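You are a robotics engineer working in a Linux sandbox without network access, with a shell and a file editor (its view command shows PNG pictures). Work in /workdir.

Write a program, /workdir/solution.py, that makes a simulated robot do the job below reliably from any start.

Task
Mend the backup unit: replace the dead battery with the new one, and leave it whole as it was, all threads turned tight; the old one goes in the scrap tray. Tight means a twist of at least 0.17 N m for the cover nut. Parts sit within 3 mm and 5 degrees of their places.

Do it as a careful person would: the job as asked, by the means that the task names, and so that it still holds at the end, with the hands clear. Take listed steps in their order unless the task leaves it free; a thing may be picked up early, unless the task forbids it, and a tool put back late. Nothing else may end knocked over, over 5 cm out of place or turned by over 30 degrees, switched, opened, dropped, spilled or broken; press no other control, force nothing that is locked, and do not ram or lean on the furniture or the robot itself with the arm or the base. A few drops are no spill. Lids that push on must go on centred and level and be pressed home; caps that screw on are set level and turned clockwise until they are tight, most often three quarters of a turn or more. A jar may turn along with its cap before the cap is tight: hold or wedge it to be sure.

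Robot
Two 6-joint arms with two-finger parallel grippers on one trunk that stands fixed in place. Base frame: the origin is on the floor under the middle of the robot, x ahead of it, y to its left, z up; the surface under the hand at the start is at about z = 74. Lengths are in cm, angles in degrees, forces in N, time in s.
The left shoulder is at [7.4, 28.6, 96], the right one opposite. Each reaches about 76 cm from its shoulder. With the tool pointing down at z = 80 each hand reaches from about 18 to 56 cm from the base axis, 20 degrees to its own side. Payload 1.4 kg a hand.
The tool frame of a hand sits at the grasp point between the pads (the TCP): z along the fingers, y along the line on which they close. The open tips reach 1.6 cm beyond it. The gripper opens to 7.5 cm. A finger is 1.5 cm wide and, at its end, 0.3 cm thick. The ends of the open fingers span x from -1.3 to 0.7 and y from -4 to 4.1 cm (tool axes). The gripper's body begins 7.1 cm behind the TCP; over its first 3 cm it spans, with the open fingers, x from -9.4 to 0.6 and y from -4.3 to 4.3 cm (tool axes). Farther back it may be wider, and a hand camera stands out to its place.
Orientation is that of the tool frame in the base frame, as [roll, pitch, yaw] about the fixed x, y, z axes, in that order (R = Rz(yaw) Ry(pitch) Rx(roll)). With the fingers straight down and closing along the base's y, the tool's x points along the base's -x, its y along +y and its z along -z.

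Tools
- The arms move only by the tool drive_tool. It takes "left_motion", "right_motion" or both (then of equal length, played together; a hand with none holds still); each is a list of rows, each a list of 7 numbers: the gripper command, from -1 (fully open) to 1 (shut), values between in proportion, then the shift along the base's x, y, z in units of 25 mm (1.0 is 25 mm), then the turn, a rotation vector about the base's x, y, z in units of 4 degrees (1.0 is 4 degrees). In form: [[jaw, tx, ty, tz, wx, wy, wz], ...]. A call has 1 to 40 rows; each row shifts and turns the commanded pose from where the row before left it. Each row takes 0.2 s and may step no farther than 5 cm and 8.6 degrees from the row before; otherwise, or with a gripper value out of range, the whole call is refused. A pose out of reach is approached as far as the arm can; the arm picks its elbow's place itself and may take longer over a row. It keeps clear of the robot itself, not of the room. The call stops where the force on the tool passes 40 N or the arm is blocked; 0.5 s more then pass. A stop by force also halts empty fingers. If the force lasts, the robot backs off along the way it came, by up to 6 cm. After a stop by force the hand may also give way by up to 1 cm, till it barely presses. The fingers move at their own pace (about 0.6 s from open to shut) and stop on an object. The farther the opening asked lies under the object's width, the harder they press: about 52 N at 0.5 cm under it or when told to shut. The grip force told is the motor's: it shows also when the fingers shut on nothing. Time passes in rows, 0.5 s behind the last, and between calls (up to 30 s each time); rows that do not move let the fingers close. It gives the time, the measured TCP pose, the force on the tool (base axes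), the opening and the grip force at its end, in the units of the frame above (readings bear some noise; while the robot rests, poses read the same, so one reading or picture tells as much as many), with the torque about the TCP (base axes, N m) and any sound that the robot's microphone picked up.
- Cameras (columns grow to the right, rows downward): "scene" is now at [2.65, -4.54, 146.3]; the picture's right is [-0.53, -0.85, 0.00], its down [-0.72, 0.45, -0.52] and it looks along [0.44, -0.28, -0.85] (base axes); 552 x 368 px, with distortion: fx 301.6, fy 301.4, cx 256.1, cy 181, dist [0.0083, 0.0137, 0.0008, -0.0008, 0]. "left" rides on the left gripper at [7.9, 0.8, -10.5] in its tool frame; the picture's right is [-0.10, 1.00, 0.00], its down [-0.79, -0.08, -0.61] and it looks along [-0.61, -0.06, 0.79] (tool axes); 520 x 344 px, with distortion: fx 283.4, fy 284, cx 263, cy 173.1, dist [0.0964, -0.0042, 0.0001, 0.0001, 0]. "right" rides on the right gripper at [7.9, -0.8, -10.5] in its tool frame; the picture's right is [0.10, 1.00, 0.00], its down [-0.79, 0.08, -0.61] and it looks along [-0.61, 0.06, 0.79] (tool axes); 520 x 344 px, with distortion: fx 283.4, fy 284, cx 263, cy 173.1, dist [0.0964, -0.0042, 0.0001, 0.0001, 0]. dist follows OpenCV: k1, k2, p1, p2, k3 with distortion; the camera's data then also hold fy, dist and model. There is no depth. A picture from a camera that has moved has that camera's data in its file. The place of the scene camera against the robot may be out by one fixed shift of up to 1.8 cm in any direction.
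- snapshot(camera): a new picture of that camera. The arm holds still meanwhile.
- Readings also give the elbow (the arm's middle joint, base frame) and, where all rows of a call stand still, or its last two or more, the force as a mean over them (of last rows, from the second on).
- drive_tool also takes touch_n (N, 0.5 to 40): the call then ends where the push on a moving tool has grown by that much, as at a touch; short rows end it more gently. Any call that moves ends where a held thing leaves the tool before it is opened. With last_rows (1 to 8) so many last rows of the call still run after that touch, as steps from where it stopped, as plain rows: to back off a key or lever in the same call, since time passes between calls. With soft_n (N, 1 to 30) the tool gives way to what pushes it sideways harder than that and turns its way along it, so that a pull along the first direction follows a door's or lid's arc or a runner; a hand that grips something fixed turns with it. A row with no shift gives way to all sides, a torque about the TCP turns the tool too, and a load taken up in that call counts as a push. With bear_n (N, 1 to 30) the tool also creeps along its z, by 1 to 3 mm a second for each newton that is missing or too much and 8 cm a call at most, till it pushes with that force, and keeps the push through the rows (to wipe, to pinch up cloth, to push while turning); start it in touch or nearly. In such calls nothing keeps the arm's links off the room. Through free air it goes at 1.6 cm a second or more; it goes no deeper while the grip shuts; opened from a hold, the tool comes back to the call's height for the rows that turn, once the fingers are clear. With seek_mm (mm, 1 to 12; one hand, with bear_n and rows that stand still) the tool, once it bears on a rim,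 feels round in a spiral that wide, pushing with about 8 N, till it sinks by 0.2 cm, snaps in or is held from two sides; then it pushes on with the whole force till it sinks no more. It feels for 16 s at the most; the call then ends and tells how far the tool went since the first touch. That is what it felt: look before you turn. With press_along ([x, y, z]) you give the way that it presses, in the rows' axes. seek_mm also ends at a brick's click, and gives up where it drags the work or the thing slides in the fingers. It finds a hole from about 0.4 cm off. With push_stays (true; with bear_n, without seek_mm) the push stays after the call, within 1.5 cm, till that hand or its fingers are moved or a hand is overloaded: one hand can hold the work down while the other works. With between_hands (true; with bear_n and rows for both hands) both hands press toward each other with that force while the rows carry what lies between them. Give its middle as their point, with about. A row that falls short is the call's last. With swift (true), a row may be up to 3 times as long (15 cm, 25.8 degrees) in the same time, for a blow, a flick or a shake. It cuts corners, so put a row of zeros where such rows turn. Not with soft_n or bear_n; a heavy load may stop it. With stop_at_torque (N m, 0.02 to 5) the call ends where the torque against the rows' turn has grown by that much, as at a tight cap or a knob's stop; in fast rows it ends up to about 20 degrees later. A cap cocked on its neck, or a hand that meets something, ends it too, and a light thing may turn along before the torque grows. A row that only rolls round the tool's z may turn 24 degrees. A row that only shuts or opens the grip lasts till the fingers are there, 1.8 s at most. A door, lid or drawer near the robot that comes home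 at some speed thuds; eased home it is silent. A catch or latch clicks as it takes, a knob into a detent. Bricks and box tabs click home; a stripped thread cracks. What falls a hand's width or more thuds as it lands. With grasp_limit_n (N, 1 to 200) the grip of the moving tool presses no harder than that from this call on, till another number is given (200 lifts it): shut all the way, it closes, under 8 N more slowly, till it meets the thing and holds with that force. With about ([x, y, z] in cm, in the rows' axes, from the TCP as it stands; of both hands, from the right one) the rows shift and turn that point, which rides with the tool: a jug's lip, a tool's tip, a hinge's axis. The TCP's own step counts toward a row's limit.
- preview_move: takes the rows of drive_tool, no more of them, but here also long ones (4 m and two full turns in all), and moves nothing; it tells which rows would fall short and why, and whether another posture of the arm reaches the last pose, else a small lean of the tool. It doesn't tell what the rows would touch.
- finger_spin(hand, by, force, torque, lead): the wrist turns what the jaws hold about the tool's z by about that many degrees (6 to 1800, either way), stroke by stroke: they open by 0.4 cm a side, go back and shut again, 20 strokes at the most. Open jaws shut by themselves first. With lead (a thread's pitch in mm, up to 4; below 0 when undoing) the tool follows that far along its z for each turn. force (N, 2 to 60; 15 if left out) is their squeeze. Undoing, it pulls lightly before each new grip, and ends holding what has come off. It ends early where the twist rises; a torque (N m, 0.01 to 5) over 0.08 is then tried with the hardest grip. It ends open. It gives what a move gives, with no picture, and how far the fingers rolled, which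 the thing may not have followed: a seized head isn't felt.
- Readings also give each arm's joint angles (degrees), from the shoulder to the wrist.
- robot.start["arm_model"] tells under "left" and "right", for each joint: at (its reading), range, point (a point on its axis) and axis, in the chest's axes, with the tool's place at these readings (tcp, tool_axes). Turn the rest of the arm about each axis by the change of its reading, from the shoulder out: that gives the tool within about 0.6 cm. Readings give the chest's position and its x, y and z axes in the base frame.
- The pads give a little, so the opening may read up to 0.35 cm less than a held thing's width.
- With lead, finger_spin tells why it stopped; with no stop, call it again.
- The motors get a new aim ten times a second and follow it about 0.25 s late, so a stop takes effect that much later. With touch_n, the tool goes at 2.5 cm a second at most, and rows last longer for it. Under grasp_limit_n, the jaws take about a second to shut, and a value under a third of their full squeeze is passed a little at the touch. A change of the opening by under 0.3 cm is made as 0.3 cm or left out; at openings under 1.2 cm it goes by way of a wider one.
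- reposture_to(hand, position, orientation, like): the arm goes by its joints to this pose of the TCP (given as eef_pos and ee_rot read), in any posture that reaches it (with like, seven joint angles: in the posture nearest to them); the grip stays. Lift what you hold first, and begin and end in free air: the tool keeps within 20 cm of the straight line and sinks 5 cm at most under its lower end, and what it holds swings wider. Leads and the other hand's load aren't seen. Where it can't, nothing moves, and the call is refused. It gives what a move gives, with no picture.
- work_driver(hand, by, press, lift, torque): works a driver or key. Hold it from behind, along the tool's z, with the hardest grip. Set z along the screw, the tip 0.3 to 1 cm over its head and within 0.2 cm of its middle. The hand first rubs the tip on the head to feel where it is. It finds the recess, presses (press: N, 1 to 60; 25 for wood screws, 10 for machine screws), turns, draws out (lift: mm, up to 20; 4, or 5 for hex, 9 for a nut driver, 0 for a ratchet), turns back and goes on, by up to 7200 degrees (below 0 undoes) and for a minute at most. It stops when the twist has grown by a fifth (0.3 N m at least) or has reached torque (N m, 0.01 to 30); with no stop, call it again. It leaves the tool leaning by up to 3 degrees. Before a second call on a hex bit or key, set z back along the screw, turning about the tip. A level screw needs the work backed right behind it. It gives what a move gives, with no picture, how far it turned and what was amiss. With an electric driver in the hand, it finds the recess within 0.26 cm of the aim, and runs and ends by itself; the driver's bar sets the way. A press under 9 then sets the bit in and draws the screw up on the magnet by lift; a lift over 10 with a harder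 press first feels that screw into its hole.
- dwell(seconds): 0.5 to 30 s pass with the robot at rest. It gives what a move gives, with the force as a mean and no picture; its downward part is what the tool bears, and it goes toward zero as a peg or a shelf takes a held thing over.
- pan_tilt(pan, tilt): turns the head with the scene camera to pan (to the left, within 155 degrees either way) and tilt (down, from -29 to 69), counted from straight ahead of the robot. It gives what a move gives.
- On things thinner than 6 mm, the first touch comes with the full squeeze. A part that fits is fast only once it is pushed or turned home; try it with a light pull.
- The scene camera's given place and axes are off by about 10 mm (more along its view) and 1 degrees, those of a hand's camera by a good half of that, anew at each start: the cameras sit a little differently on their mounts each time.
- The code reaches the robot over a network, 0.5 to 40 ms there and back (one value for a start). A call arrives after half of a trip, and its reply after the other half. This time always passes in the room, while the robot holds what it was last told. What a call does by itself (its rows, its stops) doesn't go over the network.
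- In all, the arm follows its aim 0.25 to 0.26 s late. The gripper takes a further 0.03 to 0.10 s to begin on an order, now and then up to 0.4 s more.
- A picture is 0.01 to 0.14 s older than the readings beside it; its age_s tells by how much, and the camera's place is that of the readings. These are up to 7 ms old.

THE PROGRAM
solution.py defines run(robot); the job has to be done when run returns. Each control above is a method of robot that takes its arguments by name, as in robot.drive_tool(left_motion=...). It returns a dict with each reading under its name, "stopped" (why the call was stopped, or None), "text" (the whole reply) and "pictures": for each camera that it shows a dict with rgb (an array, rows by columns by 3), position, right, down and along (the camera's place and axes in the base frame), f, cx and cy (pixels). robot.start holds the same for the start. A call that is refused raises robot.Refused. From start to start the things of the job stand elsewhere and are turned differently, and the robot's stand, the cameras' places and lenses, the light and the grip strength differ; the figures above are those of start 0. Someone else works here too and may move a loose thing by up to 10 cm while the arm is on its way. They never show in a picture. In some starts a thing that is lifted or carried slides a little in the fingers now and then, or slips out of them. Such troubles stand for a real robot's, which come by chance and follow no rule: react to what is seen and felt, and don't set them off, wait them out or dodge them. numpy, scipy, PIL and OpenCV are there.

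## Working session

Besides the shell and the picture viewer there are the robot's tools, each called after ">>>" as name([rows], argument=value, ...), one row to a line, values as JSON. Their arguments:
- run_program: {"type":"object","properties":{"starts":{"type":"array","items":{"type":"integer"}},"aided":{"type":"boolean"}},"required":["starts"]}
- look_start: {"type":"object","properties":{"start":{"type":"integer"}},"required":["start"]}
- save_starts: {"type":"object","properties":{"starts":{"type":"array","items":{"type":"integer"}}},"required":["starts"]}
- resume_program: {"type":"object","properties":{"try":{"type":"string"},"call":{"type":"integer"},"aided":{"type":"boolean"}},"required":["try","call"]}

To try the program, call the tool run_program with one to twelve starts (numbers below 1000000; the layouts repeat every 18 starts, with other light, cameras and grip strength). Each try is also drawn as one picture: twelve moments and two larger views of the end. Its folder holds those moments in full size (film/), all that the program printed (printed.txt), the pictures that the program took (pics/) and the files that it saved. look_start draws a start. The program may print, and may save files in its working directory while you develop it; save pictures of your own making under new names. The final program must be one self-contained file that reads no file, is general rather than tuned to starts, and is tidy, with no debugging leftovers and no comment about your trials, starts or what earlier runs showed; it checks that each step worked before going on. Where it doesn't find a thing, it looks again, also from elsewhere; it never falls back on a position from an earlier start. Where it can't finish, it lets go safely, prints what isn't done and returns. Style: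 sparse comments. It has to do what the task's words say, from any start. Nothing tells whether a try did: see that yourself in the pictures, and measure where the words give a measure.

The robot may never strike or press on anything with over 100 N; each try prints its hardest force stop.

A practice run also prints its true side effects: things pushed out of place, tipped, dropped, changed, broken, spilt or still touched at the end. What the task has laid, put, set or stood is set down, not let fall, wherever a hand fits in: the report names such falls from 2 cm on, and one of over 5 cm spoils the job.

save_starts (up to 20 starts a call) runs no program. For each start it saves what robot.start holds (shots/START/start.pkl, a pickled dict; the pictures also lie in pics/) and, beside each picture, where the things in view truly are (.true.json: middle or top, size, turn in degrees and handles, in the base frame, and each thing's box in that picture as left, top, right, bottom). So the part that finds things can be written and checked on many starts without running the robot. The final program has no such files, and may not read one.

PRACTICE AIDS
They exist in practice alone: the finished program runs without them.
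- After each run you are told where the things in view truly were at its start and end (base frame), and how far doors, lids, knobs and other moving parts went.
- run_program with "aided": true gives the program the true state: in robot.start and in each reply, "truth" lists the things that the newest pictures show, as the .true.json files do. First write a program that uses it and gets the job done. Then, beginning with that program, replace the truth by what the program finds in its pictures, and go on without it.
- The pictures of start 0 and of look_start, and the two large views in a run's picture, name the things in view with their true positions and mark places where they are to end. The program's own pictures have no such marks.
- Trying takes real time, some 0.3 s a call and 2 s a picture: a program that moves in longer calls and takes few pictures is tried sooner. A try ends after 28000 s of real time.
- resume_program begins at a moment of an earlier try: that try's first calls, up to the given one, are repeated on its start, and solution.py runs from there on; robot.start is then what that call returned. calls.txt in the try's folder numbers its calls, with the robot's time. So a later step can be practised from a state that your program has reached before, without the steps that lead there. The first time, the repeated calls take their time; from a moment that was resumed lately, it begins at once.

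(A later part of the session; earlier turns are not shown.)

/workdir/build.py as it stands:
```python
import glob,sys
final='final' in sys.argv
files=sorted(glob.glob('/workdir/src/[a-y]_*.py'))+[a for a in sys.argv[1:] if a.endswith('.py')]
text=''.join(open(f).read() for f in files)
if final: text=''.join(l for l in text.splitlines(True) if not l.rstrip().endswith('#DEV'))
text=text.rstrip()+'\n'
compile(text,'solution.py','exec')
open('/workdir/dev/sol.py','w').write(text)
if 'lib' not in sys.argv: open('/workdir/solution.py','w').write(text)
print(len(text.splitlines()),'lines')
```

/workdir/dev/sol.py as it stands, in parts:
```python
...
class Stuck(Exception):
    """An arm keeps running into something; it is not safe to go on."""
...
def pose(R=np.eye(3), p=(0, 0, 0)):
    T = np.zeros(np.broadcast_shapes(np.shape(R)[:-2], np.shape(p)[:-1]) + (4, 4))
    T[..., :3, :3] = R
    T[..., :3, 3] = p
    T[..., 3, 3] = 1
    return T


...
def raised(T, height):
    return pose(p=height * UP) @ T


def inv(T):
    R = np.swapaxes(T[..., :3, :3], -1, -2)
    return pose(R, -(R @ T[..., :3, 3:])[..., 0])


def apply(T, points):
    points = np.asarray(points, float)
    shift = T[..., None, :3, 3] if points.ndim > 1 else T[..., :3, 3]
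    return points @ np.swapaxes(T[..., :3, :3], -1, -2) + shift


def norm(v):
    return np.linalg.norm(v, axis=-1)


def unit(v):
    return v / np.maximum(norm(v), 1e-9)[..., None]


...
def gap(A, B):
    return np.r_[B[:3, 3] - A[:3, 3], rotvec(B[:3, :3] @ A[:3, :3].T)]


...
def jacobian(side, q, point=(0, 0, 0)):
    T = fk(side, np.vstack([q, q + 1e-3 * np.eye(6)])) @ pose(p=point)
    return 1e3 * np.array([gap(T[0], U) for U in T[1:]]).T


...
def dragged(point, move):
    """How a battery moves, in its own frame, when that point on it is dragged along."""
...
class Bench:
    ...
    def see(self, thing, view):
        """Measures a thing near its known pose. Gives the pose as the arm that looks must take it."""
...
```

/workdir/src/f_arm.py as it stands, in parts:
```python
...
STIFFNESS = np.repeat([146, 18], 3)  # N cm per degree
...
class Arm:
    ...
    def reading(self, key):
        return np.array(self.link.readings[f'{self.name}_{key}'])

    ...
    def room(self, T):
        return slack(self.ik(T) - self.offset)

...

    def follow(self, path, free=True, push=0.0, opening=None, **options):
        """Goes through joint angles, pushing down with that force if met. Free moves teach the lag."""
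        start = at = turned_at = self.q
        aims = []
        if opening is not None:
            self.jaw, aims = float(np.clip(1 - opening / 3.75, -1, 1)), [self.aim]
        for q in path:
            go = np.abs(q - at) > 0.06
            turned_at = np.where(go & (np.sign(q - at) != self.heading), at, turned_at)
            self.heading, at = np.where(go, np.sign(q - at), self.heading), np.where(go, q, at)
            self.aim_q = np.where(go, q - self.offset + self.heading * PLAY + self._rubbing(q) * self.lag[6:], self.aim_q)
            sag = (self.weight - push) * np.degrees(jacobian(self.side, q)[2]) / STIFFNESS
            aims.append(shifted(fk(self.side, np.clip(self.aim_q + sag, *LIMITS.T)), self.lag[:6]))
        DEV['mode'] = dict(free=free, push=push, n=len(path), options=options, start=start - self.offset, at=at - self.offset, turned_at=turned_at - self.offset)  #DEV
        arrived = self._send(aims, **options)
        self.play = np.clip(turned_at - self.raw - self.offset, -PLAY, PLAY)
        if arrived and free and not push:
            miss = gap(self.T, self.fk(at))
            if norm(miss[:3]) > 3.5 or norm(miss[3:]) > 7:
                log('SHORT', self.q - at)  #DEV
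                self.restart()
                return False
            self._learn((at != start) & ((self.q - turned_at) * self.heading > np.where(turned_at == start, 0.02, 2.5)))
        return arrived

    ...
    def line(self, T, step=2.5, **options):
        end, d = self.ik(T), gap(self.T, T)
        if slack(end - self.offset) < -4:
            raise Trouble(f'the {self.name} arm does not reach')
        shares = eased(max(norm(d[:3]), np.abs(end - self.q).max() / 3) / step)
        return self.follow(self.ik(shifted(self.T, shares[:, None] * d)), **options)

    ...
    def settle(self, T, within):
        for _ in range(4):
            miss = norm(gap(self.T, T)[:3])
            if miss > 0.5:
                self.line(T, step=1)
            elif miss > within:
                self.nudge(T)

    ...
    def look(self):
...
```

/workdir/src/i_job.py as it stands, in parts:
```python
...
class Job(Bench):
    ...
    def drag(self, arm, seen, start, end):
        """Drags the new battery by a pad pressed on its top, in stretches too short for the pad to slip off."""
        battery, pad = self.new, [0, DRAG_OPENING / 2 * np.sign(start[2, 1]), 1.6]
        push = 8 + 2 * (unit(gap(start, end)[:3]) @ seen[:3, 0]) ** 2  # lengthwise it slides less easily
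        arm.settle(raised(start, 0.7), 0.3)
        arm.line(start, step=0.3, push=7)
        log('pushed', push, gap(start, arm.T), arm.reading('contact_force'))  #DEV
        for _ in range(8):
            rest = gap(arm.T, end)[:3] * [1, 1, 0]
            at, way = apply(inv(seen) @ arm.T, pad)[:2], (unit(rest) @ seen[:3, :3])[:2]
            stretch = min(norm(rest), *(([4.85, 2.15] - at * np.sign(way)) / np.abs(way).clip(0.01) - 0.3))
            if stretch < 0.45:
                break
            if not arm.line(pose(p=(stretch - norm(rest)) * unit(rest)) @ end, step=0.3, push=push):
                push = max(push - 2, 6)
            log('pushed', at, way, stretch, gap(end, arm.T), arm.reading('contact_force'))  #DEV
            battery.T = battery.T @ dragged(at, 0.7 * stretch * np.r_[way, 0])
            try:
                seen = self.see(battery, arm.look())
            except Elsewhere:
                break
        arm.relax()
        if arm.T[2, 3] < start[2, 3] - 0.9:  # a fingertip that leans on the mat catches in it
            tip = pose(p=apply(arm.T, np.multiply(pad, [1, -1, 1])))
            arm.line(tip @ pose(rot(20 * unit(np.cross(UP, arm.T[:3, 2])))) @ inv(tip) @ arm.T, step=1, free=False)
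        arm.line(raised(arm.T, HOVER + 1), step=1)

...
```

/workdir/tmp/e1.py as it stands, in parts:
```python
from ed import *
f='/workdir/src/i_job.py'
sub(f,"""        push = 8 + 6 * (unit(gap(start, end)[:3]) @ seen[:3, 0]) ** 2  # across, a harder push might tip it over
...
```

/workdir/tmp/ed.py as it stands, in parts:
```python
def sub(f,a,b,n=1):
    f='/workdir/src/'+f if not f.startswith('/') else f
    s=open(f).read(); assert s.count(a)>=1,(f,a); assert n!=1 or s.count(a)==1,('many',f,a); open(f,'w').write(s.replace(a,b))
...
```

```bash
cd /workdir; cat > tmp/e2.py <<'E'
from ed import *
f='/workdir/src/i_job.py'
s=open(f).read()
a=s.index("        push = 8 + 2 * (unit("); b=s.index("            try:\n                seen = self.see(battery, arm.look())\n            except Elsewhere:\n                break")
s=s[:a]+'''        way, length, led = unit(gap(start, end)[:3]), norm(gap(start, end)[:3]), 0.0
        push = 8 + 2 * (way @ seen[:3, 0]) ** 2  # lengthwise it slides less easily
        arm.settle(raised(start, 0.7), 0.3)
        arm.line(start, step=0.3, push=7)
        log('pushed', push, gap(start, arm.T), arm.reading('contact_force'))  #DEV
        while led < length + 1.5 and gap(arm.T, end)[:3] @ way > 0.4:
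            before, at = arm.T, apply(inv(seen) @ arm.T, pad)[:2]
            stretch = min(1.2, *([4.55, 1.85] - at * np.sign(way @ seen[:3, :2])))
            led += stretch
            T = pose(p=led * way) @ start
            if stretch < 0.35 or arm.room(T) < 0:
                break
            if not arm.line(T, step=0.3, push=push, pull=push / 2 * way[:2]):
                push = max(push - 2, 6)
            log('pushed', at, led, gap(T, arm.T)[:3], arm.reading('contact_force'))  #DEV
            battery.T = battery.T @ dragged(at, 0.7 * gap(before, arm.T)[:3] @ seen[:3, :3])
'''+s[b:]
open(f,'w').write(s)
f='/workdir/src/f_arm.py'
sub(f,"def follow(self, path, free=True, push=0.0, opening=None, **options):","def follow(self, path, free=True, push=0.0, pull=(0, 0), opening=None, **options):")
sub(f,'''"""Goes through joint angles, pushing down with that force if met. Free moves teach the lag."""''','''"""Goes through joint angles, pushing down and pulling along with these forces if met. Free moves teach the lag."""''')
sub(f,"sag = (self.weight - push) * np.degrees(jacobian(self.side, q)[2]) / STIFFNESS","sag = np.r_[pull, self.weight - push] @ np.degrees(jacobian(self.side, q)[:3]) / STIFFNESS")
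E
cd tmp; python e2.py; cd ..; cat > tmp/x_prep.py <<'E'




_steps = Job.steps
Job.steps = lambda self: _steps(self)[:2]
_draw = Job.draw_nearer
def _limited(self):
    self.count = getattr(self, 'count', 0) + 1
    if self.count > 6: raise Stuck('too many drags')
    _draw(self)
Job.draw_nearer = _limited
E
python build.py tmp/x_prep.py; grep -n "def drag" -A36 src/i_job.py | head -60
```

```text
2082 lines
260:    def drag(self, arm, seen, start, end):
261-        """Drags the new battery by a pad pressed on its top, in stretches too short for the pad to slip off."""
262-        battery, pad = self.new, [0, DRAG_OPENING / 2 * np.sign(start[2, 1]), 1.6]
263-        way, length, led = unit(gap(start, end)[:3]), norm(gap(start, end)[:3]), 0.0
264-        push = 8 + 2 * (way @ seen[:3, 0]) ** 2  # lengthwise it slides less easily
265-        arm.settle(raised(start, 0.7), 0.3)
266-        arm.line(start, step=0.3, push=7)
267-        log('pushed', push, gap(start, arm.T), arm.reading('contact_force'))  #DEV
268-        while led < length + 1.5 and gap(arm.T, end)[:3] @ way > 0.4:
269-            before, at = arm.T, apply(inv(seen) @ arm.T, pad)[:2]
270-            stretch = min(1.2, *([4.55, 1.85] - at * np.sign(way @ seen[:3, :2])))
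271-            led += stretch
272-            T = pose(p=led * way) @ start
273-            if stretch < 0.35 or arm.room(T) < 0:
274-                break
275-            if not arm.line(T, step=0.3, push=push, pull=push / 2 * way[:2]):
276-                push = max(push - 2, 6)
277-            log('pushed', at, led, gap(T, arm.T)[:3], arm.reading('contact_force'))  #DEV
278-            battery.T = battery.T @ dragged(at, 0.7 * gap(before, arm.T)[:3] @ seen[:3, :3])
279-            try:
280-                seen = self.see(battery, arm.look())
281-            except Elsewhere:
282-                break
283-        arm.relax()
284-        if arm.T[2, 3] < start[2, 3] - 0.9:  # a fingertip that leans on the mat catches in it
285-            tip = pose(p=apply(arm.T, np.multiply(pad, [1, -1, 1])))
286-            arm.line(tip @ pose(rot(20 * unit(np.cross(UP, arm.T[:3, 2])))) @ inv(tip) @ arm.T, step=1, free=False)
287-        arm.line(raised(arm.T, HOVER + 1), step=1)
288-
289-    def draw_nearer(self):
290-        battery, planned_for = self.new, self.new.T
291-        arm, start, end, after = plan_drag(self.arms, self.terrain(battery), battery, self.lengthwise)
292-        log('push', arm.name, start[:3, 3], end[:3, 3], arm.ik(start).round(), 'expect', after[:2, 3], yaw_of(after))  #DEV
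293-        arm.grip(DRAG_OPENING)
294-        self.swing(arm, raised(start, HOVER))
295-        seen = self.see(battery, arm.look())
296-        if norm(untwist(inv(planned_for) @ battery.T) / [1, 1, 1, 5, 5, 5]) < 1.2:
```

>>> resume_program(try="036_start61", call=49, aided=true)

```text
start 61: the program ran to its end; ended at 139 s after 32 calls; force stops 0; side effects: none; picture: runs/055_start61/film.png
truly, at the start (base frame, cm): backup unit case middle [49.1, 10.2, 78.9], turned -73.0 degrees; new battery middle [73.8, 11.2, 76.8], turned -47.0 degrees; backup unit cover middle [49.1, 10.2, 81.5], turned -73.0 degrees; cover nut middle [44.0, 16.1, 83.6], turned -73.0 degrees; cover nut middle [48.3, 2.4, 83.6], turned -73.0 degrees; scrap tray top [70.2, -7.0, 74.4], turned -34.0 degrees
truly, at the end (base frame, cm): backup unit case middle [49.1, 10.2, 78.9], turned -73.0 degrees; new battery middle [52.2, 39.3, 76.8], turned 45.0 degrees; backup unit cover middle [49.1, 10.2, 81.5], turned -73.0 degrees; cover nut middle [44.0, 16.1, 83.6], turned -73.0 degrees; cover nut middle [48.3, 2.4, 83.6], turned -73.0 degrees; scrap tray top [70.2, -7.0, 74.4], turned -34.0 degrees; screwdriver middle [36.4, 74.2, 75.1], turned -135.0 degrees; backup unit leaflet middle [87.0, 26.3, 87.3], turned -37.0 degrees; screen cloth middle [16.2, 59.0, 74.3], its own corners [[17.2, 44.7, 74.3], [30.3, 59.4, 74.3], [15.5, 72.7, 74.3], [2.4, 57.9, 74.3]], 100% lying open; charger box middle [3.5, -79.2, 75.8], turned -131.0 degrees
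The battery is replaced and the unit is closed.
```

>>> resume_program(try="036_start70", call=44, aided=true)

```text
start 70: the program ran to its end; ended at 152 s after 40 calls; force stops 0; side effects: none; picture: runs/056_start70/film.png
truly, at the start (base frame, cm): backup unit case middle [48.7, 30.8, 78.9], turned -122.0 degrees; new battery middle [63.7, -7.1, 76.8], turned -77.0 degrees; backup unit cover middle [48.7, 30.8, 81.5], turned -122.0 degrees; cover nut middle [49.9, 38.5, 83.6], turned -122.0 degrees; cover nut middle [42.2, 26.4, 83.6], turned -122.0 degrees; scrap tray top [47.1, -17.4, 74.4], turned -99.0 degrees; scrap tray middle [47.1, -17.4, 75.7], turned -99.0 degrees; folded orange t-shirt middle [55.7, -47.7, 76.9], turned -89.0 degrees; folded orange t-shirt middle [57.5, -48.4, 74.9], turned -91.0 degrees
truly, at the end (base frame, cm): backup unit case middle [48.7, 30.8, 78.9], turned -122.0 degrees; new battery middle [46.2, 5.1, 76.8], turned 44.0 degrees; backup unit cover middle [48.7, 30.8, 81.5], turned -122.0 degrees; cover nut middle [49.9, 38.5, 83.6], turned -122.0 degrees; cover nut middle [42.2, 26.4, 83.6], turned -122.0 degrees; scrap tray top [47.1, -17.4, 74.4], turned -99.0 degrees; scrap tray middle [47.1, -17.4, 75.7], turned -99.0 degrees; backup unit leaflet middle [84.4, -4.0, 87.3], turned -97.0 degrees; folded orange t-shirt middle [55.7, -47.7, 76.9], turned -89.0 degrees
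The battery is replaced and the unit is closed.
```

```bash
cd /workdir; for d in runs/05[5-6]_*; do echo "## $d"; grep -E "push|STOPPED|TROUBLE|SHORT" $d/log.txt | cut -c1-150 | head -30; done
```

```text
## runs/055_start61
49 93 push left [68.81 14.61 78.74] [66.66 11.72 78.74] [ 6. 69. 59. 10. 75. 75.] expect [72.68  9.57] -26.99
54 102 pushed 8.06 [-0.26  0.11 -0.05  0.02  0.45 -0.58] [-1.8  0.5  8.8]
55 103 pushed [-3.84 -0.94] 0.91 [-0.55 -0.71 -0.15] [8.1 2.5 4.4]
57 105 pushed [-3.93 -0.98] 1.78 [-0.59 -1.04 -0.17] [6.8 1.5 5.3]
63 112 pushed to [74.06  9.92] -40.00
## runs/056_start70
44 80 push left [60.9  -1.52 78.27] [57.6  -2.96 78.27] [19. 70. 65. -3. 60. 66.] expect [61.7  -7.72] -56.73
50 94 pushed 8.06 [-0.23  0.12 -0.27  0.02  0.77 -0.49] [-6.1  2.   9.4]
51 96 pushed [-3.76 -1.  ] 0.85 [-0.38  0.15 -0.27] [8.6 0.1 5.2]
53 98 pushed [-3.9  -0.91] 1.78 [-0.41  0.07 -0.27] [10.9  0.   4.6]
55 100 pushed [-3.95 -0.95] 2.68 [-0.54 -0.06 -0.32] [5.1 2.3 4.5]
57 101 pushed [-4.03 -0.98] 3.20 [-0.45  0.02 -0.35] [6.3 1.3 5.3]
64 115 pushed to [62.13 -7.87] -60.13
```

```bash
cd /workdir; sed -n 1,22p runs/055_start61/log.txt | cut -c1-170; sed -i 's|pull=push / 2 \* way\[:2\]|pull=0.4 * push * way[:2]|' src/i_job.py; python build.py tmp/x_prep.py
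```

```text
49 93 restored /workdir/runs/053_start61/ck_01.pkl
49 93 === STEP 1 bring the new battery within reach cpu 0
49 93 route new battery NONE
49 93 route new battery NONE
49 93 push left [68.81 14.61 78.74] [66.66 11.72 78.74] [ 6. 69. 59. 10. 75. 75.] expect [72.68  9.57] -26.99
51 98 travel left 0 1 [ 6. 65. 58. 15. 75. 75.] miss [-0.07  0.26 -0.23 -0.12  0.19  0.03]
52 98 snap 0 left
52 98 see new battery 0.40 fit 0.84 419 like 0.79 [ 0.04 -0.04  0.1  -0.34 -0.25 -0.44] err [ 0.51  0.09  0.1  -0.17]
54 102 pushed 8.06 [-0.26  0.11 -0.05  0.02  0.45 -0.58] [-1.8  0.5  8.8]
55 103 pushed [-3.84 -0.94] 0.91 [-0.55 -0.71 -0.15] [8.1 2.5 4.4]
56 103 snap 1 left
56 103 see new battery 0.40 fit 0.87 390 like 0.82 [-0.27 -0.59 -0.14 -0.17  0.15 -1.23] err [ 0.12  0.03 -0.14 -0.37]
57 105 pushed [-3.93 -0.98] 1.78 [-0.59 -1.04 -0.17] [6.8 1.5 5.3]
58 105 snap 2 left
58 105 see new battery 0.40 fit 0.84 378 like 0.81 [ 0.16  0.45 -0.15  0.11  0.57 -3.27] err [ 0.14  0.14 -0.15  0.08]
62 112 travel left 0 0 [17. 60. 37. 54. 90.  2.] miss [ 0.01 -0.67 -0.45 -0.11 -0.03 -0.04]
63 112 snap 3 left
63 112 see new battery 0.40 fit 0.88 419 like 0.82 [ 0.45 -0.13  0.04 -0.2  -0.13 -0.08] err [0.55 0.03 0.04 0.  ]
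63 112 pushed to [74.06  9.92] -40.00
63 112 route new battery l x-3.0 yaw-0 lean55 ->(52,40,45) c16.4 ; l x0.0 yaw-0 lean20 ->(47,10,-72) c16.4
65 119 travel left 0 1 [ 11.  76.  34.  19.  66. -18.] miss [-0.06 -0.01  0.33 -0.5  -0.04 -0.28]
66 119 snap 4 left
2082 lines
```

```bash
cd /workdir; grep -H "DROPPED" runs/*/log.txt | cut -c1-150; echo; grep -l "left the tool" runs/040*/calls.txt; head -5 runs/040_start100/calls.txt | cut -c1-200; ls runs | grep -c -E "^03[4-6]|^040"
```

```text
runs/029_start25/log.txt:298 527 DROPPED dead battery [ 1.05  1.48  8.54  4.06 -2.93  0.76]
runs/030_start25/log.txt:294 523 DROPPED dead battery [ 1.33  1.45  9.45  3.93 -3.58  0.53]
runs/035_start42/log.txt:60 106 DROPPED new battery [ 19.13 -34.61  12.8   -0.34  -2.66  99.54]
runs/035_start51/log.txt:277 522 DROPPED new battery [ -4.05  21.27   9.64  -1.44 -11.76  52.44]

1 1.1 s pan_tilt
2 1.1 s snapshot
3 2.0 s drive_tool
4 2.0 s snapshot
5 2.9 s reposture_to
38
```

```bash
cd /workdir; df -h . | tail -1; du -sh runs; python build.py
```

```text
/dev/vda        252G  5.8G   76G   8% /
4.4G	runs
2070 lines
```

>>> run_program(starts=[122,124,125,129,115,112,113,114,116,117,118,119], aided=true)

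```text
start 122: the program ran to its end; ended at 1300 s after 814 calls; force stops 0; side effects: none; picture: runs/057_start122/film.png
truly, at the start (base frame, cm): backup unit case middle [55.3, 17.8, 78.9], turned -112.0 degrees; new battery middle [73.0, -1.5, 76.8], turned -92.0 degrees; backup unit cover middle [55.3, 17.8, 81.5], turned -112.0 degrees; cover nut middle [55.1, 25.6, 83.6], turned -112.0 degrees; cover nut middle [49.7, 12.3, 83.6], turned -112.0 degrees; scrap tray top [63.1, -17.1, 74.4], turned -88.0 degrees
truly, at the end (base frame, cm): backup unit case middle [55.2, 17.8, 78.9], turned -112.0 degrees; backup unit cover middle [55.1, 17.7, 81.5], turned -112.0 degrees; cover nut middle [55.0, 25.6, 83.6], turned 127.0 degrees; cover nut middle [49.6, 12.3, 83.6], turned 172.0 degrees; dead battery middle [61.0, -16.7, 77.2], turned 152.0 degrees
The battery is replaced and the unit is closed.

start 124: the program ran to its end; ended at 1032 s after 564 calls; force stops 0; side effects: none; picture: runs/057_start124/film.png
truly, at the start (base frame, cm): backup unit case middle [48.7, 30.8, 78.9], turned -122.0 degrees; new battery middle [63.7, -7.1, 76.8], turned -77.0 degrees; backup unit cover middle [48.7, 30.8, 81.5], turned -122.0 degrees; cover nut middle [49.9, 38.5, 83.6], turned -122.0 degrees; cover nut middle [42.2, 26.4, 83.6], turned -122.0 degrees; scrap tray top [47.1, -17.4, 74.4], turned -99.0 degrees; scrap tray middle [47.1, -17.4, 75.7], turned -99.0 degrees
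truly, at the end (base frame, cm): backup unit case middle [48.6, 30.9, 78.9], turned -123.0 degrees; backup unit cover middle [48.5, 30.9, 81.5], turned -123.0 degrees; cover nut middle [49.9, 38.6, 83.6], turned -61.0 degrees; cover nut middle [42.1, 26.5, 83.6], turned -84.0 degrees; dead battery middle [46.7, -17.2, 77.2], turned 150.0 degrees
The battery is replaced and the unit is closed.

start 125: the program ran to its end; ended at 731 s after 367 calls; force stops 0; side effects: none; picture: runs/057_start125/film.png
truly, at the start (base frame, cm): backup unit case middle [52.5, 19.7, 78.9], turned -72.0 degrees; new battery middle [71.9, -8.2, 76.8], turned 147.0 degrees; backup unit cover middle [52.5, 19.7, 81.5], turned -72.0 degrees; cover nut middle [47.3, 25.6, 83.6], turned -72.0 degrees; cover nut middle [51.7, 11.9, 83.6], turned -72.0 degrees; scrap tray top [53.6, -26.1, 74.4], turned -88.0 degrees; scrap tray middle [53.6, -26.1, 75.7], turned -88.0 degrees
truly, at the end (base frame, cm): backup unit case middle [52.5, 19.7, 78.9], turned -72.0 degrees; new battery middle [50.2, 19.0, 78.3], turned -72.0 degrees; clamp bar middle [51.1, 41.0, 75.2], turned -90.0 degrees; backup unit cover middle [64.5, 42.3, 77.5], turned 0.0 degrees; contact bridge middle [66.6, 1.9, 75.0], turned -91.0 degrees; cover nut middle [44.5, 36.3, 74.8], turned 21.0 degrees; cover nut middle [46.3, 49.7, 74.8], turned -90.0 degrees; dead battery middle [53.5, -26.1, 77.2], turned 1.0 degrees
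Stopped: the new battery is not where it was. Not done: fit the new battery; fit the contact bridge; fit the clamp bar; fit the cover; tighten the left nut; tighten the right nut; clear the hands.

start 129: the program ran to its end; ended at 1145 s after 643 calls; force stops 0; side effects: none; picture: runs/057_start129/film.png
truly, at the start (base frame, cm): backup unit case middle [52.1, 17.9, 78.9], turned -73.0 degrees; new battery middle [70.9, -13.6, 76.8], turned -85.0 degrees; backup unit cover middle [52.1, 17.9, 81.5], turned -73.0 degrees; cover nut middle [47.0, 23.8, 83.6], turned -73.0 degrees; cover nut middle [51.3, 10.1, 83.6], turned -73.0 degrees; scrap tray top [50.9, -23.6, 74.4], turned -93.0 degrees; scrap tray middle [50.9, -23.6, 75.7], turned -93.0 degrees
truly, at the end (base frame, cm): backup unit case middle [52.1, 17.9, 78.9], turned -73.0 degrees; backup unit cover middle [51.9, 17.9, 81.5], turned -73.0 degrees; cover nut middle [47.0, 23.8, 83.6], turned -6.0 degrees; cover nut middle [51.2, 10.1, 83.6], turned -162.0 degrees; dead battery middle [50.6, -24.0, 77.2], turned -3.0 degrees; scrap tray top [50.9, -23.6, 74.4], turned -93.0 degrees
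The battery is replaced and the unit is closed.

start 115: the program ran to its end; ended at 1156 s after 661 calls; force stops 0; side effects: none; picture: runs/057_start115/film.png
truly, at the start (base frame, cm): backup unit case middle [49.1, 10.2, 78.9], turned -73.0 degrees; new battery middle [73.8, 11.2, 76.8], turned -47.0 degrees; backup unit cover middle [49.1, 10.2, 81.5], turned -73.0 degrees; cover nut middle [44.0, 16.1, 83.6], turned -73.0 degrees; cover nut middle [48.3, 2.4, 83.6], turned -73.0 degrees; scrap tray top [70.2, -7.0, 74.4], turned -34.0 degrees
truly, at the end (base frame, cm): backup unit case middle [49.0, 10.2, 78.9], turned -73.0 degrees; backup unit cover middle [48.9, 10.2, 81.5], turned -73.0 degrees; cover nut middle [43.9, 16.1, 83.6], turned -17.0 degrees; cover nut middle [48.2, 2.4, 83.6], turned -108.0 degrees; dead battery middle [67.9, -8.5, 77.2], turned -154.0 degrees; scrap tray top [70.2, -7.0, 74.4], turned -34.0 degrees; screen cloth middle [16.2, 59.0, 74.3], its own corners [[17.2, 44.7, 74.3], [30.3, 59.4, 74.3], [15.5, 72.7, 74.3], [2.4, 57.9, 74.3]], 100% lying open; screwdriver middle [36.4, 74.2, 75.1], turned -135.0 degrees; charger box middle [3.5, -79.2, 75.8], turned -131.0 degrees
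The battery is replaced and the unit is closed.

start 112: the program ran to its end; ended at 964 s after 540 calls; force stops 0; side effects: none; picture: runs/057_start112/film.png
truly, at the start (base frame, cm): backup unit case middle [41.5, 34.4, 78.9], turned -62.0 degrees; new battery middle [56.4, 0.7, 76.8], turned -168.0 degrees; backup unit cover middle [41.5, 34.4, 81.5], turned -62.0 degrees; cover nut middle [35.4, 39.4, 83.6], turned -62.0 degrees; cover nut middle [42.0, 26.6, 83.6], turned -62.0 degrees; scrap tray top [40.5, -16.5, 74.4], turned -88.0 degrees; scrap tray middle [40.5, -16.5, 75.7], turned -88.0 degrees; folded orange t-shirt middle [50.7, -47.7, 76.9], turned -89.0 degrees; folded orange t-shirt middle [52.5, -48.4, 74.9], turned -91.0 degrees
truly, at the end (base frame, cm): backup unit case middle [41.5, 34.4, 78.9], turned -62.0 degrees; backup unit cover middle [41.3, 34.5, 81.5], turned -62.0 degrees; cover nut middle [35.4, 39.4, 83.6], turned -39.0 degrees; cover nut middle [42.1, 26.6, 83.6], turned 0.0 degrees; dead battery middle [40.4, -16.6, 77.2], turned -18.0 degrees; folded orange t-shirt middle [50.7, -47.7, 76.9], turned -89.0 degrees; folded orange t-shirt middle [52.5, -48.4, 74.9], turned -91.0 degrees
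The battery is replaced and the unit is closed.

start 113: the program ran to its end; ended at 1024 s after 560 calls; force stops 0; side effects: none; picture: runs/057_start113/film.png
truly, at the start (base frame, cm): backup unit case middle [49.9, 29.5, 78.9], turned -61.0 degrees; new battery middle [70.7, -4.6, 76.8], turned -3.0 degrees; backup unit cover middle [49.9, 29.6, 81.5], turned -61.0 degrees; cover nut middle [43.7, 34.3, 83.6], turned -61.0 degrees; cover nut middle [50.7, 21.8, 83.6], turned -61.0 degrees; scrap tray top [53.2, -22.2, 74.4], turned -122.0 degrees; scrap tray middle [53.2, -22.2, 75.7], turned -122.0 degrees
truly, at the end (base frame, cm): backup unit case middle [49.9, 29.5, 78.9], turned -61.0 degrees; backup unit cover middle [49.8, 29.4, 81.5], turned -61.0 degrees; cover nut middle [43.7, 34.3, 83.6], turned -8.0 degrees; cover nut middle [50.7, 21.7, 83.6], turned -1.0 degrees; dead battery middle [52.6, -22.3, 77.2], turned -32.0 degrees
The battery is replaced and the unit is closed.

start 114: the program ran to its end; ended at 1121 s after 632 calls; force stops 0; side effects: none; picture: runs/057_start114/film.png
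truly, at the start (base frame, cm): backup unit case middle [55.4, 23.2, 78.9], turned -117.0 degrees; new battery middle [71.9, -11.1, 76.8], turned -25.0 degrees; backup unit cover middle [55.4, 23.2, 81.5], turned -117.0 degrees; cover nut middle [55.9, 31.0, 83.6], turned -117.0 degrees; cover nut middle [49.4, 18.2, 83.6], turned -117.0 degrees; scrap tray top [52.9, -24.1, 74.4], turned -107.0 degrees; scrap tray middle [52.9, -24.1, 75.7], turned -107.0 degrees
truly, at the end (base frame, cm): backup unit case middle [55.3, 23.3, 78.9], turned -116.0 degrees; backup unit cover middle [55.2, 23.2, 81.5], turned -116.0 degrees; cover nut middle [55.7, 31.1, 83.6], turned -111.0 degrees; cover nut middle [49.3, 18.1, 83.6], turned -121.0 degrees; dead battery middle [52.4, -23.9, 77.2], turned 164.0 degrees
The battery is replaced and the unit is closed.

start 116: the program ran to its end; ended at 297 s after 165 calls; force stops 0; side effects: none; picture: runs/057_start116/film.png
truly, at the start (base frame, cm): backup unit case middle [53.0, 13.8, 78.9], turned -66.0 degrees; new battery middle [59.2, -5.5, 76.8], turned -91.0 degrees; backup unit cover middle [53.0, 13.8, 81.5], turned -66.0 degrees; cover nut middle [47.3, 19.1, 83.6], turned -66.0 degrees; cover nut middle [53.1, 5.9, 83.6], turned -66.0 degrees; scrap tray top [44.8, -17.2, 74.4], turned -86.0 degrees; scrap tray middle [44.8, -17.2, 75.7], turned -86.0 degrees
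truly, at the end (base frame, cm): backup unit case middle [53.0, 13.8, 78.9], turned -66.0 degrees; new battery middle [61.9, -12.1, 76.8], turned -94.0 degrees; backup unit cover middle [53.0, 13.8, 81.5], turned -66.0 degrees; cover nut middle [47.3, 19.1, 83.6], turned -66.0 degrees; cover nut middle [53.1, 5.9, 83.6], turned -66.0 degrees; scrap tray top [44.8, -17.2, 74.4], turned -86.0 degrees; folded orange t-shirt middle [50.7, -47.7, 76.9], turned -89.0 degrees; folded orange t-shirt middle [52.5, -48.4, 74.9], turned -91.0 degrees
Stopped: the new battery is out of reach. Not done: bring the new battery within reach; take off the left nut; take off the right nut; take off the cover; take off the clamp bar; take off the contact bridge; put the dead battery in the scrap tray; fit the new battery; fit the contact bridge; fit the clamp bar; fit the cover; tighten the left nut; tighten the right nut; clear the hands.

start 117: the program ran to its end; ended at 1025 s after 562 calls; force stops 0; side effects: none; picture: runs/057_start117/film.png
truly, at the start (base frame, cm): backup unit case middle [47.5, 28.3, 78.9], turned -134.0 degrees; new battery middle [66.1, -9.1, 76.8], turned -129.0 degrees; backup unit cover middle [47.5, 28.3, 81.5], turned -134.0 degrees; cover nut middle [50.4, 35.6, 83.6], turned -134.0 degrees; cover nut middle [40.3, 25.3, 83.6], turned -134.0 degrees; scrap tray top [60.4, -26.3, 74.4], turned -84.0 degrees
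truly, at the end (base frame, cm): backup unit case middle [47.5, 28.3, 78.9], turned -134.0 degrees; backup unit cover middle [47.5, 28.2, 81.5], turned -134.0 degrees; cover nut middle [50.3, 35.6, 83.6], turned -64.0 degrees; cover nut middle [40.3, 25.3, 83.6], turned -118.0 degrees; dead battery middle [59.5, -26.4, 77.2], turned -175.0 degrees; folded orange t-shirt middle [55.7, -52.7, 76.9], turned -89.0 degrees
The battery is replaced and the unit is closed.

start 118: the program ran to its end; ended at 1127 s after 627 calls; force stops 0; side effects: none; picture: runs/057_start118/film.png
truly, at the start (base frame, cm): backup unit case middle [53.8, 20.4, 78.9], turned -148.0 degrees; new battery middle [59.6, 0.3, 76.8], turned -72.0 degrees; backup unit cover middle [53.8, 20.4, 81.5], turned -148.0 degrees; cover nut middle [58.3, 26.8, 83.6], turned -148.0 degrees; cover nut middle [46.1, 19.2, 83.6], turned -148.0 degrees; scrap tray top [42.3, -15.9, 74.4], turned -84.0 degrees; scrap tray middle [42.3, -15.9, 75.7], turned -84.0 degrees
truly, at the end (base frame, cm): backup unit case middle [53.7, 20.4, 78.9], turned -148.0 degrees; backup unit cover middle [53.6, 20.5, 81.5], turned -148.0 degrees; cover nut middle [58.2, 26.9, 83.6], turned -155.0 degrees; cover nut middle [46.0, 19.2, 83.6], turned -111.0 degrees; dead battery middle [41.8, -16.0, 77.2], turned 166.0 degrees; folded orange t-shirt middle [50.7, -42.7, 76.9], turned -89.0 degrees; folded orange t-shirt middle [52.5, -43.4, 74.9], turned -91.0 degrees
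The battery is replaced and the unit is closed.

start 119: the program ran to its end; ended at 1000 s after 558 calls; force stops 0; side effects: none; picture: runs/057_start119/film.png
truly, at the start (base frame, cm): backup unit case middle [42.2, 29.3, 78.9], turned -112.0 degrees; new battery middle [54.7, -5.0, 76.8], turned 151.0 degrees; backup unit cover middle [42.2, 29.3, 81.5], turned -112.0 degrees; cover nut middle [42.0, 37.1, 83.6], turned -112.0 degrees; cover nut middle [36.6, 23.8, 83.6], turned -112.0 degrees; scrap tray top [47.3, -23.1, 74.4], turned -67.0 degrees; scrap tray middle [47.3, -23.1, 75.7], turned -67.0 degrees; screen cloth middle [48.2, 65.2, 74.3], its own corners [[38.7, 54.5, 74.3], [58.4, 55.6, 74.3], [57.3, 75.4, 74.3], [37.6, 74.3, 74.3]], 100% lying open
truly, at the end (base frame, cm): backup unit case middle [42.1, 29.3, 78.9], turned -112.0 degrees; backup unit cover middle [42.1, 29.2, 81.5], turned -112.0 degrees; cover nut middle [42.0, 37.1, 83.6], turned -84.0 degrees; cover nut middle [36.5, 23.8, 83.6], turned -53.0 degrees; dead battery middle [46.4, -23.3, 77.2], turned -157.0 degrees; folded orange t-shirt middle [45.7, -52.7, 76.9], turned -89.0 degrees; folded orange t-shirt middle [47.5, -53.4, 74.9], turned -91.0 degrees; screen cloth middle [48.2, 65.2, 74.3], its own corners [[38.7, 54.5, 74.3], [58.4, 55.6, 74.3], [57.3, 75.4, 74.3], [37.6, 74.3, 74.3]], 100% lying open
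The battery is replaced and the unit is closed.
```

```bash
cd /workdir; python tmp/sm.py 057_start125 | grep -v " pushed \[" | head -50; python tmp/sm.py 057_start116 | head -50
```

```text
## 057_start125
 s1 46 86 route new battery NONE
 s1 46 86 route new battery NONE
 s1 46 86 push right [66.38 -7.55 78.27] [ 63.96 -10.21 78.27] [ 28. 68. 69. -10. 106. -77.] expect [ 70.25 -10.02] 165.13
 s1 51 96 pushed 8.06 [ 0.05 0.01 0.11 0.14 -0.35 0.03] [-2.9 -1.5 8.1]
 s1 54 100 STOPPED stopped in row 7 (right hand): the arm was blocked (hand on something outside); the commanded pose is now the measured one
 s1 62 111 pushed to [70.22 -9.86] 165.96
 s7 284 527 gauge dead battery fit 0.38 94 in tool [ 0.07 0.01 0.08 -0.2 -0.44 0.07] width 4.28 [31.31 26.6 27.8 ]
 s8 321 590 STOPPED stopped in row 13 (left hand): the held thing left the tool; the commanded pose is now the measured one
 s8 321 590 DROPPED new battery [ 1.59 -0.41 8.65 -1.13 -4.29 0.01]
 s8 323 592 TROUBLE the new battery is not where it was
 s8 332 640 see new battery 1 fit 0.48 204 like 0.48 [-0.14 0.07 0.63 -1.04 -1.32 2.7 ] err [-0.75 0.2 0.23 0.84]
 s8 337 648 TROUBLE the fingers are held off the new battery
 s8 345 660 TROUBLE the fingers are held off the new battery
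 s8 354 674 TROUBLE the fingers are held off the new battery
 s8 357 678 see new battery 1 fit 0.49 166 like 0.39 [-0.64 0.76 0.57 5.84 -0.23 0.84] err [-1.17 0.65 0.73 1.93]
 s8 357 678 TROUBLE the new battery is not where it was
 s8 366 728 see new battery 1 fit 0.09 184 like 0.12 [ 2.38 0.74 1.11 -4.76 -1.6 5.22] err [-12.17 -5.38 3.31 -96.99]
 s8 366 728 TROUBLE the new battery is not where it was
## 057_start116
 s1 49 92 see new battery 0.40 fit 0.11 208 like -0.14 [ 0.21 0.15 0.17 0.01 -0.01 -0.22] err [-2.53 7.49 0.17 -0.08]
 s1 49 92 see new battery 1.50 fit 0.29 239 like 0.31 [ 3.57 -0.19 0.16 -0.84 -0.43 3.87] err [0.81 7.18 0.16 4. ]
 s1 49 92 TROUBLE the new battery is not where it was
 s1 52 99 spot new battery 0.96 (([ 62.27, -11.74, 73.74]), (-90.0)) err [-0.02 0.56 -0.26 1.48]
 s1 52 99 route new battery NONE
 s1 52 99 route new battery NONE
 s1 52 99 push right [ 61.78 -17.66 78.5 ] [ 58.68 -19.49 78.5 ] [-1. 64. 67. 19. 47. 40.] expect [ 60.33 -13.47] -107.68
 s1 57 110 pushed 8.50 [ 0.15 -0.09 0.01 0.06 -0.66 0.09] [-3.4 -0.4 9.6]
 s1 58 112 pushed [3.68 0.94] 0.87 [-0.32 -0.36 -0.38] [ 6.8 -0.3 5.6]
 s1 64 119 pushed to [ 62.72 -11.98] -90.06
 s1 64 119 route new battery NONE
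 s1 64 119 route new battery NONE
 s1 64 119 push right [ 62.6 -18.09 78.5 ] [ 59.05 -17.46 78.5 ] [-2. 77. 41. 42. 43. 27.] expect [ 60.42 -11.26] -109.59
 s1 71 128 pushed 8.06 [-0.18 0.09 0.1 0.11 -0. 0.33] [ 0.7 -1.4 5.1]
 s1 72 132 pushed [3.51 0.61] 1.20 [-0.83 0.24 -0.32] [ 7.6 -1. 5.4]
 s1 74 134 pushed [ 3.25 -0.81] 2.24 [-0.81 0.13 -0.31] [13.7 -2.7 4.7]
 s1 80 141 pushed to [ 62.59 -11.85] -90.79
 s1 80 141 route new battery NONE
 s1 80 141 route new battery NONE
 s1 80 141 push right [ 62.39 -17.96 78.5 ] [ 58.84 -18.54 78.5 ] [-2. 75. 45. 39. 43. 29.] expect [ 60.32 -12.36] -110.80
 s1 85 148 pushed 8.06 [ 0.12 0.07 0.06 0.27 -0.35 0.15] [-3. -1. 8.8]
 s1 86 151 pushed [3.53 0.9 ] 1.02 [-0.55 0.06 -0.25] [ 8.6 -0.1 4.5]
 s1 88 154 pushed [ 3.63 -0.58] 1.94 [-0.75 0.16 -0.3 ] [ 7.4 -0.4 4.9]
 s1 94 161 pushed to [ 62.51 -11.79] -91.30
 s1 94 161 route new battery NONE
 s1 94 161 route new battery NONE
 s1 94 161 push right [ 62.26 -17.9 78.5 ] [ 58.73 -17.19 78.5 ] [-2. 73. 48. 37. 43. 29.] expect [ 60.23 -11.03] -110.83
 s1 99 168 pushed 8.06 [ 0.18 0.03 0.05 0.22 -0.27 0.04] [-12.1 0.3 10.4]
 s1 100 171 pushed [3.56 0.97] 1.20 [-0.51 0.08 -0.24] [ 6.7 -2.1 5.2]
 s1 102 174 pushed [ 3.3 -0.57] 2.40 [-0.68 0.15 -0.23] [ 7.3 -2.8 5.2]
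 s1 108 181 pushed to [ 62.42 -11.77] -92.08
 s1 111 189 see new battery 0.40 fit 0.07 83 like 0.08 [-0.78 -0.23 0.36 -0.2 0.05 -0.6 ] err [-0.36 0.21 0.36 0.32]
 s1 111 189 see new battery 1.50 fit 0.45 56 like 0.87 [ 1.31 0.14 1.22 -0.38 -1.05 1.17] err [1.68 0.59 1.22 2.09]
 s1 111 189 TROUBLE the new battery is out of reach
 s1 111 189 route new battery NONE
 s1 111 189 route new battery NONE
 s1 111 189 push right [60.42 -8.43 78.27] [63.98 -7.86 78.27] [ 31. 53. 100. -26. 108. -76.] expect [ 66.01 -11.13] -110.92
 s1 114 195 see new battery 0.40 fit 0.89 262 like 0.74 [-1.36 -0.03 -0.16 0.21 0.41 -1.67] err [ 0.39 0.53 -0.16 0.41]
 s1 117 199 pushed to [ 62.44 -11.74] -92.22
 s1 120 207 see new battery 0.40 fit 0.03 92 like -0.18 [-0.01 -0.02 -0.02 0.02 -0.01 0.01] err [ 0.43 0.35 -0.02 0.8 ]
 s1 120 207 see new battery 1.50 fit 0.20 46 like 0.39 [ 0.19 0.19 1.67 -0.63 -0.08 0.18] err [0.62 0.59 1.67 0.96]
 s1 120 207 TROUBLE the new battery is not where it was
 s1 123 216 spot new battery 0.93 (([ 61.98, -11.81, 73.68]), (-93.0)) err [-0.01 0.3 -0.32 0.02]
 s1 126 228 TROUBLE the new battery is out of reach
 s1 126 228 route new battery NONE
 s1 126 228 route new battery NONE
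 s1 126 228 push right [ 62.48 -17.74 78.5 ] [ 58.92 -18.24 78.5 ] [-1. 73. 48. 36. 44. 31.] expect [ 60.54 -12.1 ] -112.12
 s1 131 237 pushed 8.06 [ 0.13 -0.07 0.06 0. -0.22 -0.03] [ 1.3 -1. 8.5]
 s1 132 239 pushed [3.66 0.93] 0.89 [-0.53 -0.04 -0.3 ] [ 7.2 -1. 5.9]
```

View /workdir/runs/057_start116/film.png

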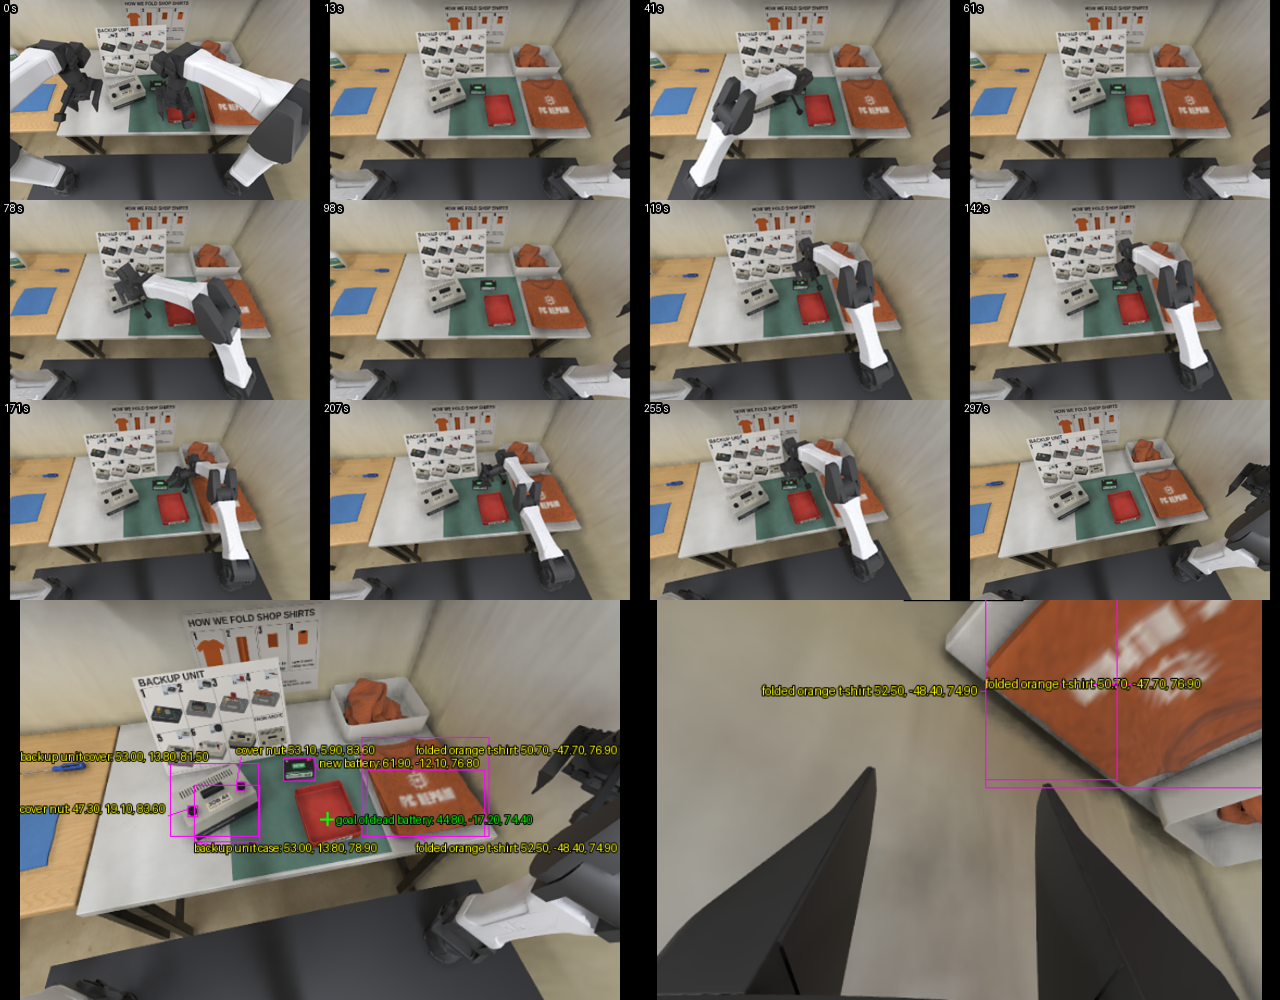

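```bash
cd /workdir; sed -n '/=== STEP 1/,$p' runs/057_start116/log.txt | cut -c1-170 | sed -n '1,34p'; cat tmp/mv.py
```

```text
46 83 === STEP 1 bring the new battery within reach cpu 16
46 83 route new battery r x3.0 yaw180 lean40 ->(40,2,-90) c12.7 ; l x0.0 yaw-0 lean20 ->(51,13,-66) c12.7
48 92 travel right 0 1 [ 16.  70.  32.  64.  52. -69.] miss [ 0.01 -0.36  1.73 -0.29 -0.03 -0.18]
49 92 snap 16 right
49 92 see new battery 0.40 fit 0.11 208 like -0.14 [ 0.21  0.15  0.17  0.01 -0.01 -0.22] err [-2.53  7.49  0.17 -0.08]
49 92 see new battery 1.50 fit 0.29 239 like 0.31 [ 3.57 -0.19  0.16 -0.84 -0.43  3.87] err [0.81 7.18 0.16 4.  ]
49 92 TROUBLE the new battery is not where it was
50 98 travel right 1 0 [-55.  -5.  92.  75.  90.   0.] miss [ 0.15  0.26 -0.06  0.18 -0.19 -0.05]
52 99 snap 17 scene
52 99 spot new battery 0.96 (array([ 62.27, -11.74,  73.74]), np.float64(-90.0)) err [-0.02  0.56 -0.26  1.48]
52 99 route new battery NONE
52 99 route new battery NONE
52 99 push right [ 61.78 -17.66  78.5 ] [ 58.68 -19.49  78.5 ] [-1. 64. 67. 19. 47. 40.] expect [ 60.33 -13.47] -107.68
54 106 travel right 0 2 [-1. 60. 67. 24. 47. 40.] miss [ 0.09 -0.3   0.78 -0.93 -0.06  0.24]
55 106 snap 18 right
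55 106 see new battery 0.40 fit 0.82 358 like 0.80 [ 0.52 -0.23 -0.07 -0.49  0.23 -1.09] err [ 0.49  0.35 -0.07  0.39]
57 110 pushed 8.50 [ 0.15 -0.09  0.01  0.06 -0.66  0.09] [-3.4 -0.4  9.6]
58 112 pushed [3.68 0.94] 0.87 [-0.32 -0.36 -0.38] [ 6.8 -0.3  5.6]
59 112 snap 19 right
59 112 see new battery 0.40 fit 0.85 334 like 0.81 [ 0.34  0.21 -0.51 -0.82  1.21  4.75] err [ 0.37  0.26 -0.52 -0.15]
63 119 travel right 2 0 [18. 49. 60. 51. 91.  3.] miss [-0.03  0.19 -0.45  0.28  0.01  0.1 ]
64 119 snap 20 right
64 119 see new battery 0.40 fit 0.87 399 like 0.78 [ 0.1   0.2  -0.01  0.11  0.22  1.09] err [ 0.42  0.42 -0.01  0.94]
64 119 pushed to [ 62.72 -11.98] -90.06
64 119 route new battery NONE
64 119 route new battery NONE
64 119 push right [ 62.6  -18.09  78.5 ] [ 59.05 -17.46  78.5 ] [-2. 77. 41. 42. 43. 27.] expect [ 60.42 -11.26] -109.59
66 123 travel right 0 2 [-2. 73. 39. 48. 43. 27.] miss [-0.12 -0.06  0.39 -1.08  0.01  0.16]
67 123 snap 21 right
67 123 see new battery 0.40 fit 0.85 364 like 0.81 [ 0.22  0.   -0.01 -0.4   0.21 -0.6 ] err [ 0.64  0.44 -0.01  0.34]
71 128 pushed 8.06 [-0.18  0.09  0.1   0.11 -0.    0.33] [ 0.7 -1.4  5.1]
72 132 pushed [3.51 0.61] 1.20 [-0.83  0.24 -0.32] [ 7.6 -1.   5.4]
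73 132 snap 22 right
73 132 see new battery 0.40 fit 0.79 377 like 0.79 [ 0.48 -0.28 -0.39 -0.98  0.81  5.63] err [ 0.39  0.4  -0.39  0.07]
import sys,glob; sys.path.insert(0,'/workdir/dev')
from sol import *
def many(f):
    o=[]; f=open(f,'rb')
    while True:
        try: o.append(pickle.load(f))
        except EOFError: return o
def snap(a):
    r,s,i=map(int,a.split(':')); e=pickle.load(open(f'/workdir/runs/{r:03d}_start{s}/snap{i:03d}.pkl','rb'))
    v=View(e['pic']); v.camera=e['camera']; v.hidden=np.unpackbits(e['hidden'])[:v.hidden.size].reshape(v.hidden.shape)>0; v.e=e
    m=f'/workdir/runs/{r:03d}_start{s}/marks{i:03d}.pkl'
    if os.path.exists(m): v.marks=pickle.load(open(m,'rb'))
    return v
def image(v,sc=1,flip=True,label='',gam=.7):
    im=(255*(v.picture['rgb'][:,:,::-1]/255.)**gam).astype('u1'); im=cv2.resize(im,None,fx=sc,fy=sc,interpolation=cv2.INTER_CUBIC)
    for uv,g in getattr(v,'marks',[]):
        for p,k in zip(uv,g): cv2.circle(im,tuple(np.round((p+.5)*sc-.5).astype(int)),1 if sc>1.4 else 0,(0,255,0) if k else (0,0,255),-1)
    if flip and v.e['cam']!='scene': im=im[::-1,::-1]
    im=np.ascontiguousarray(cv2.resize(im,(int(520*sc),int(344*sc)))); cv2.putText(im,label,(5,16),0,.5,(0,255,255),1); return im
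def sheet(ims,cols):
    while len(ims)%cols: ims.append(ims[0]*0)
    cv2.imwrite('/workdir/tmp/a.png',np.vstack([np.hstack(ims[i:i+cols]) for i in range(0,len(ims),cols)]))
if __name__=='__main__':
    sheet([image(snap(a),float(sys.argv[2]),label=a) for a in sys.argv[3:]],int(sys.argv[1]))
```

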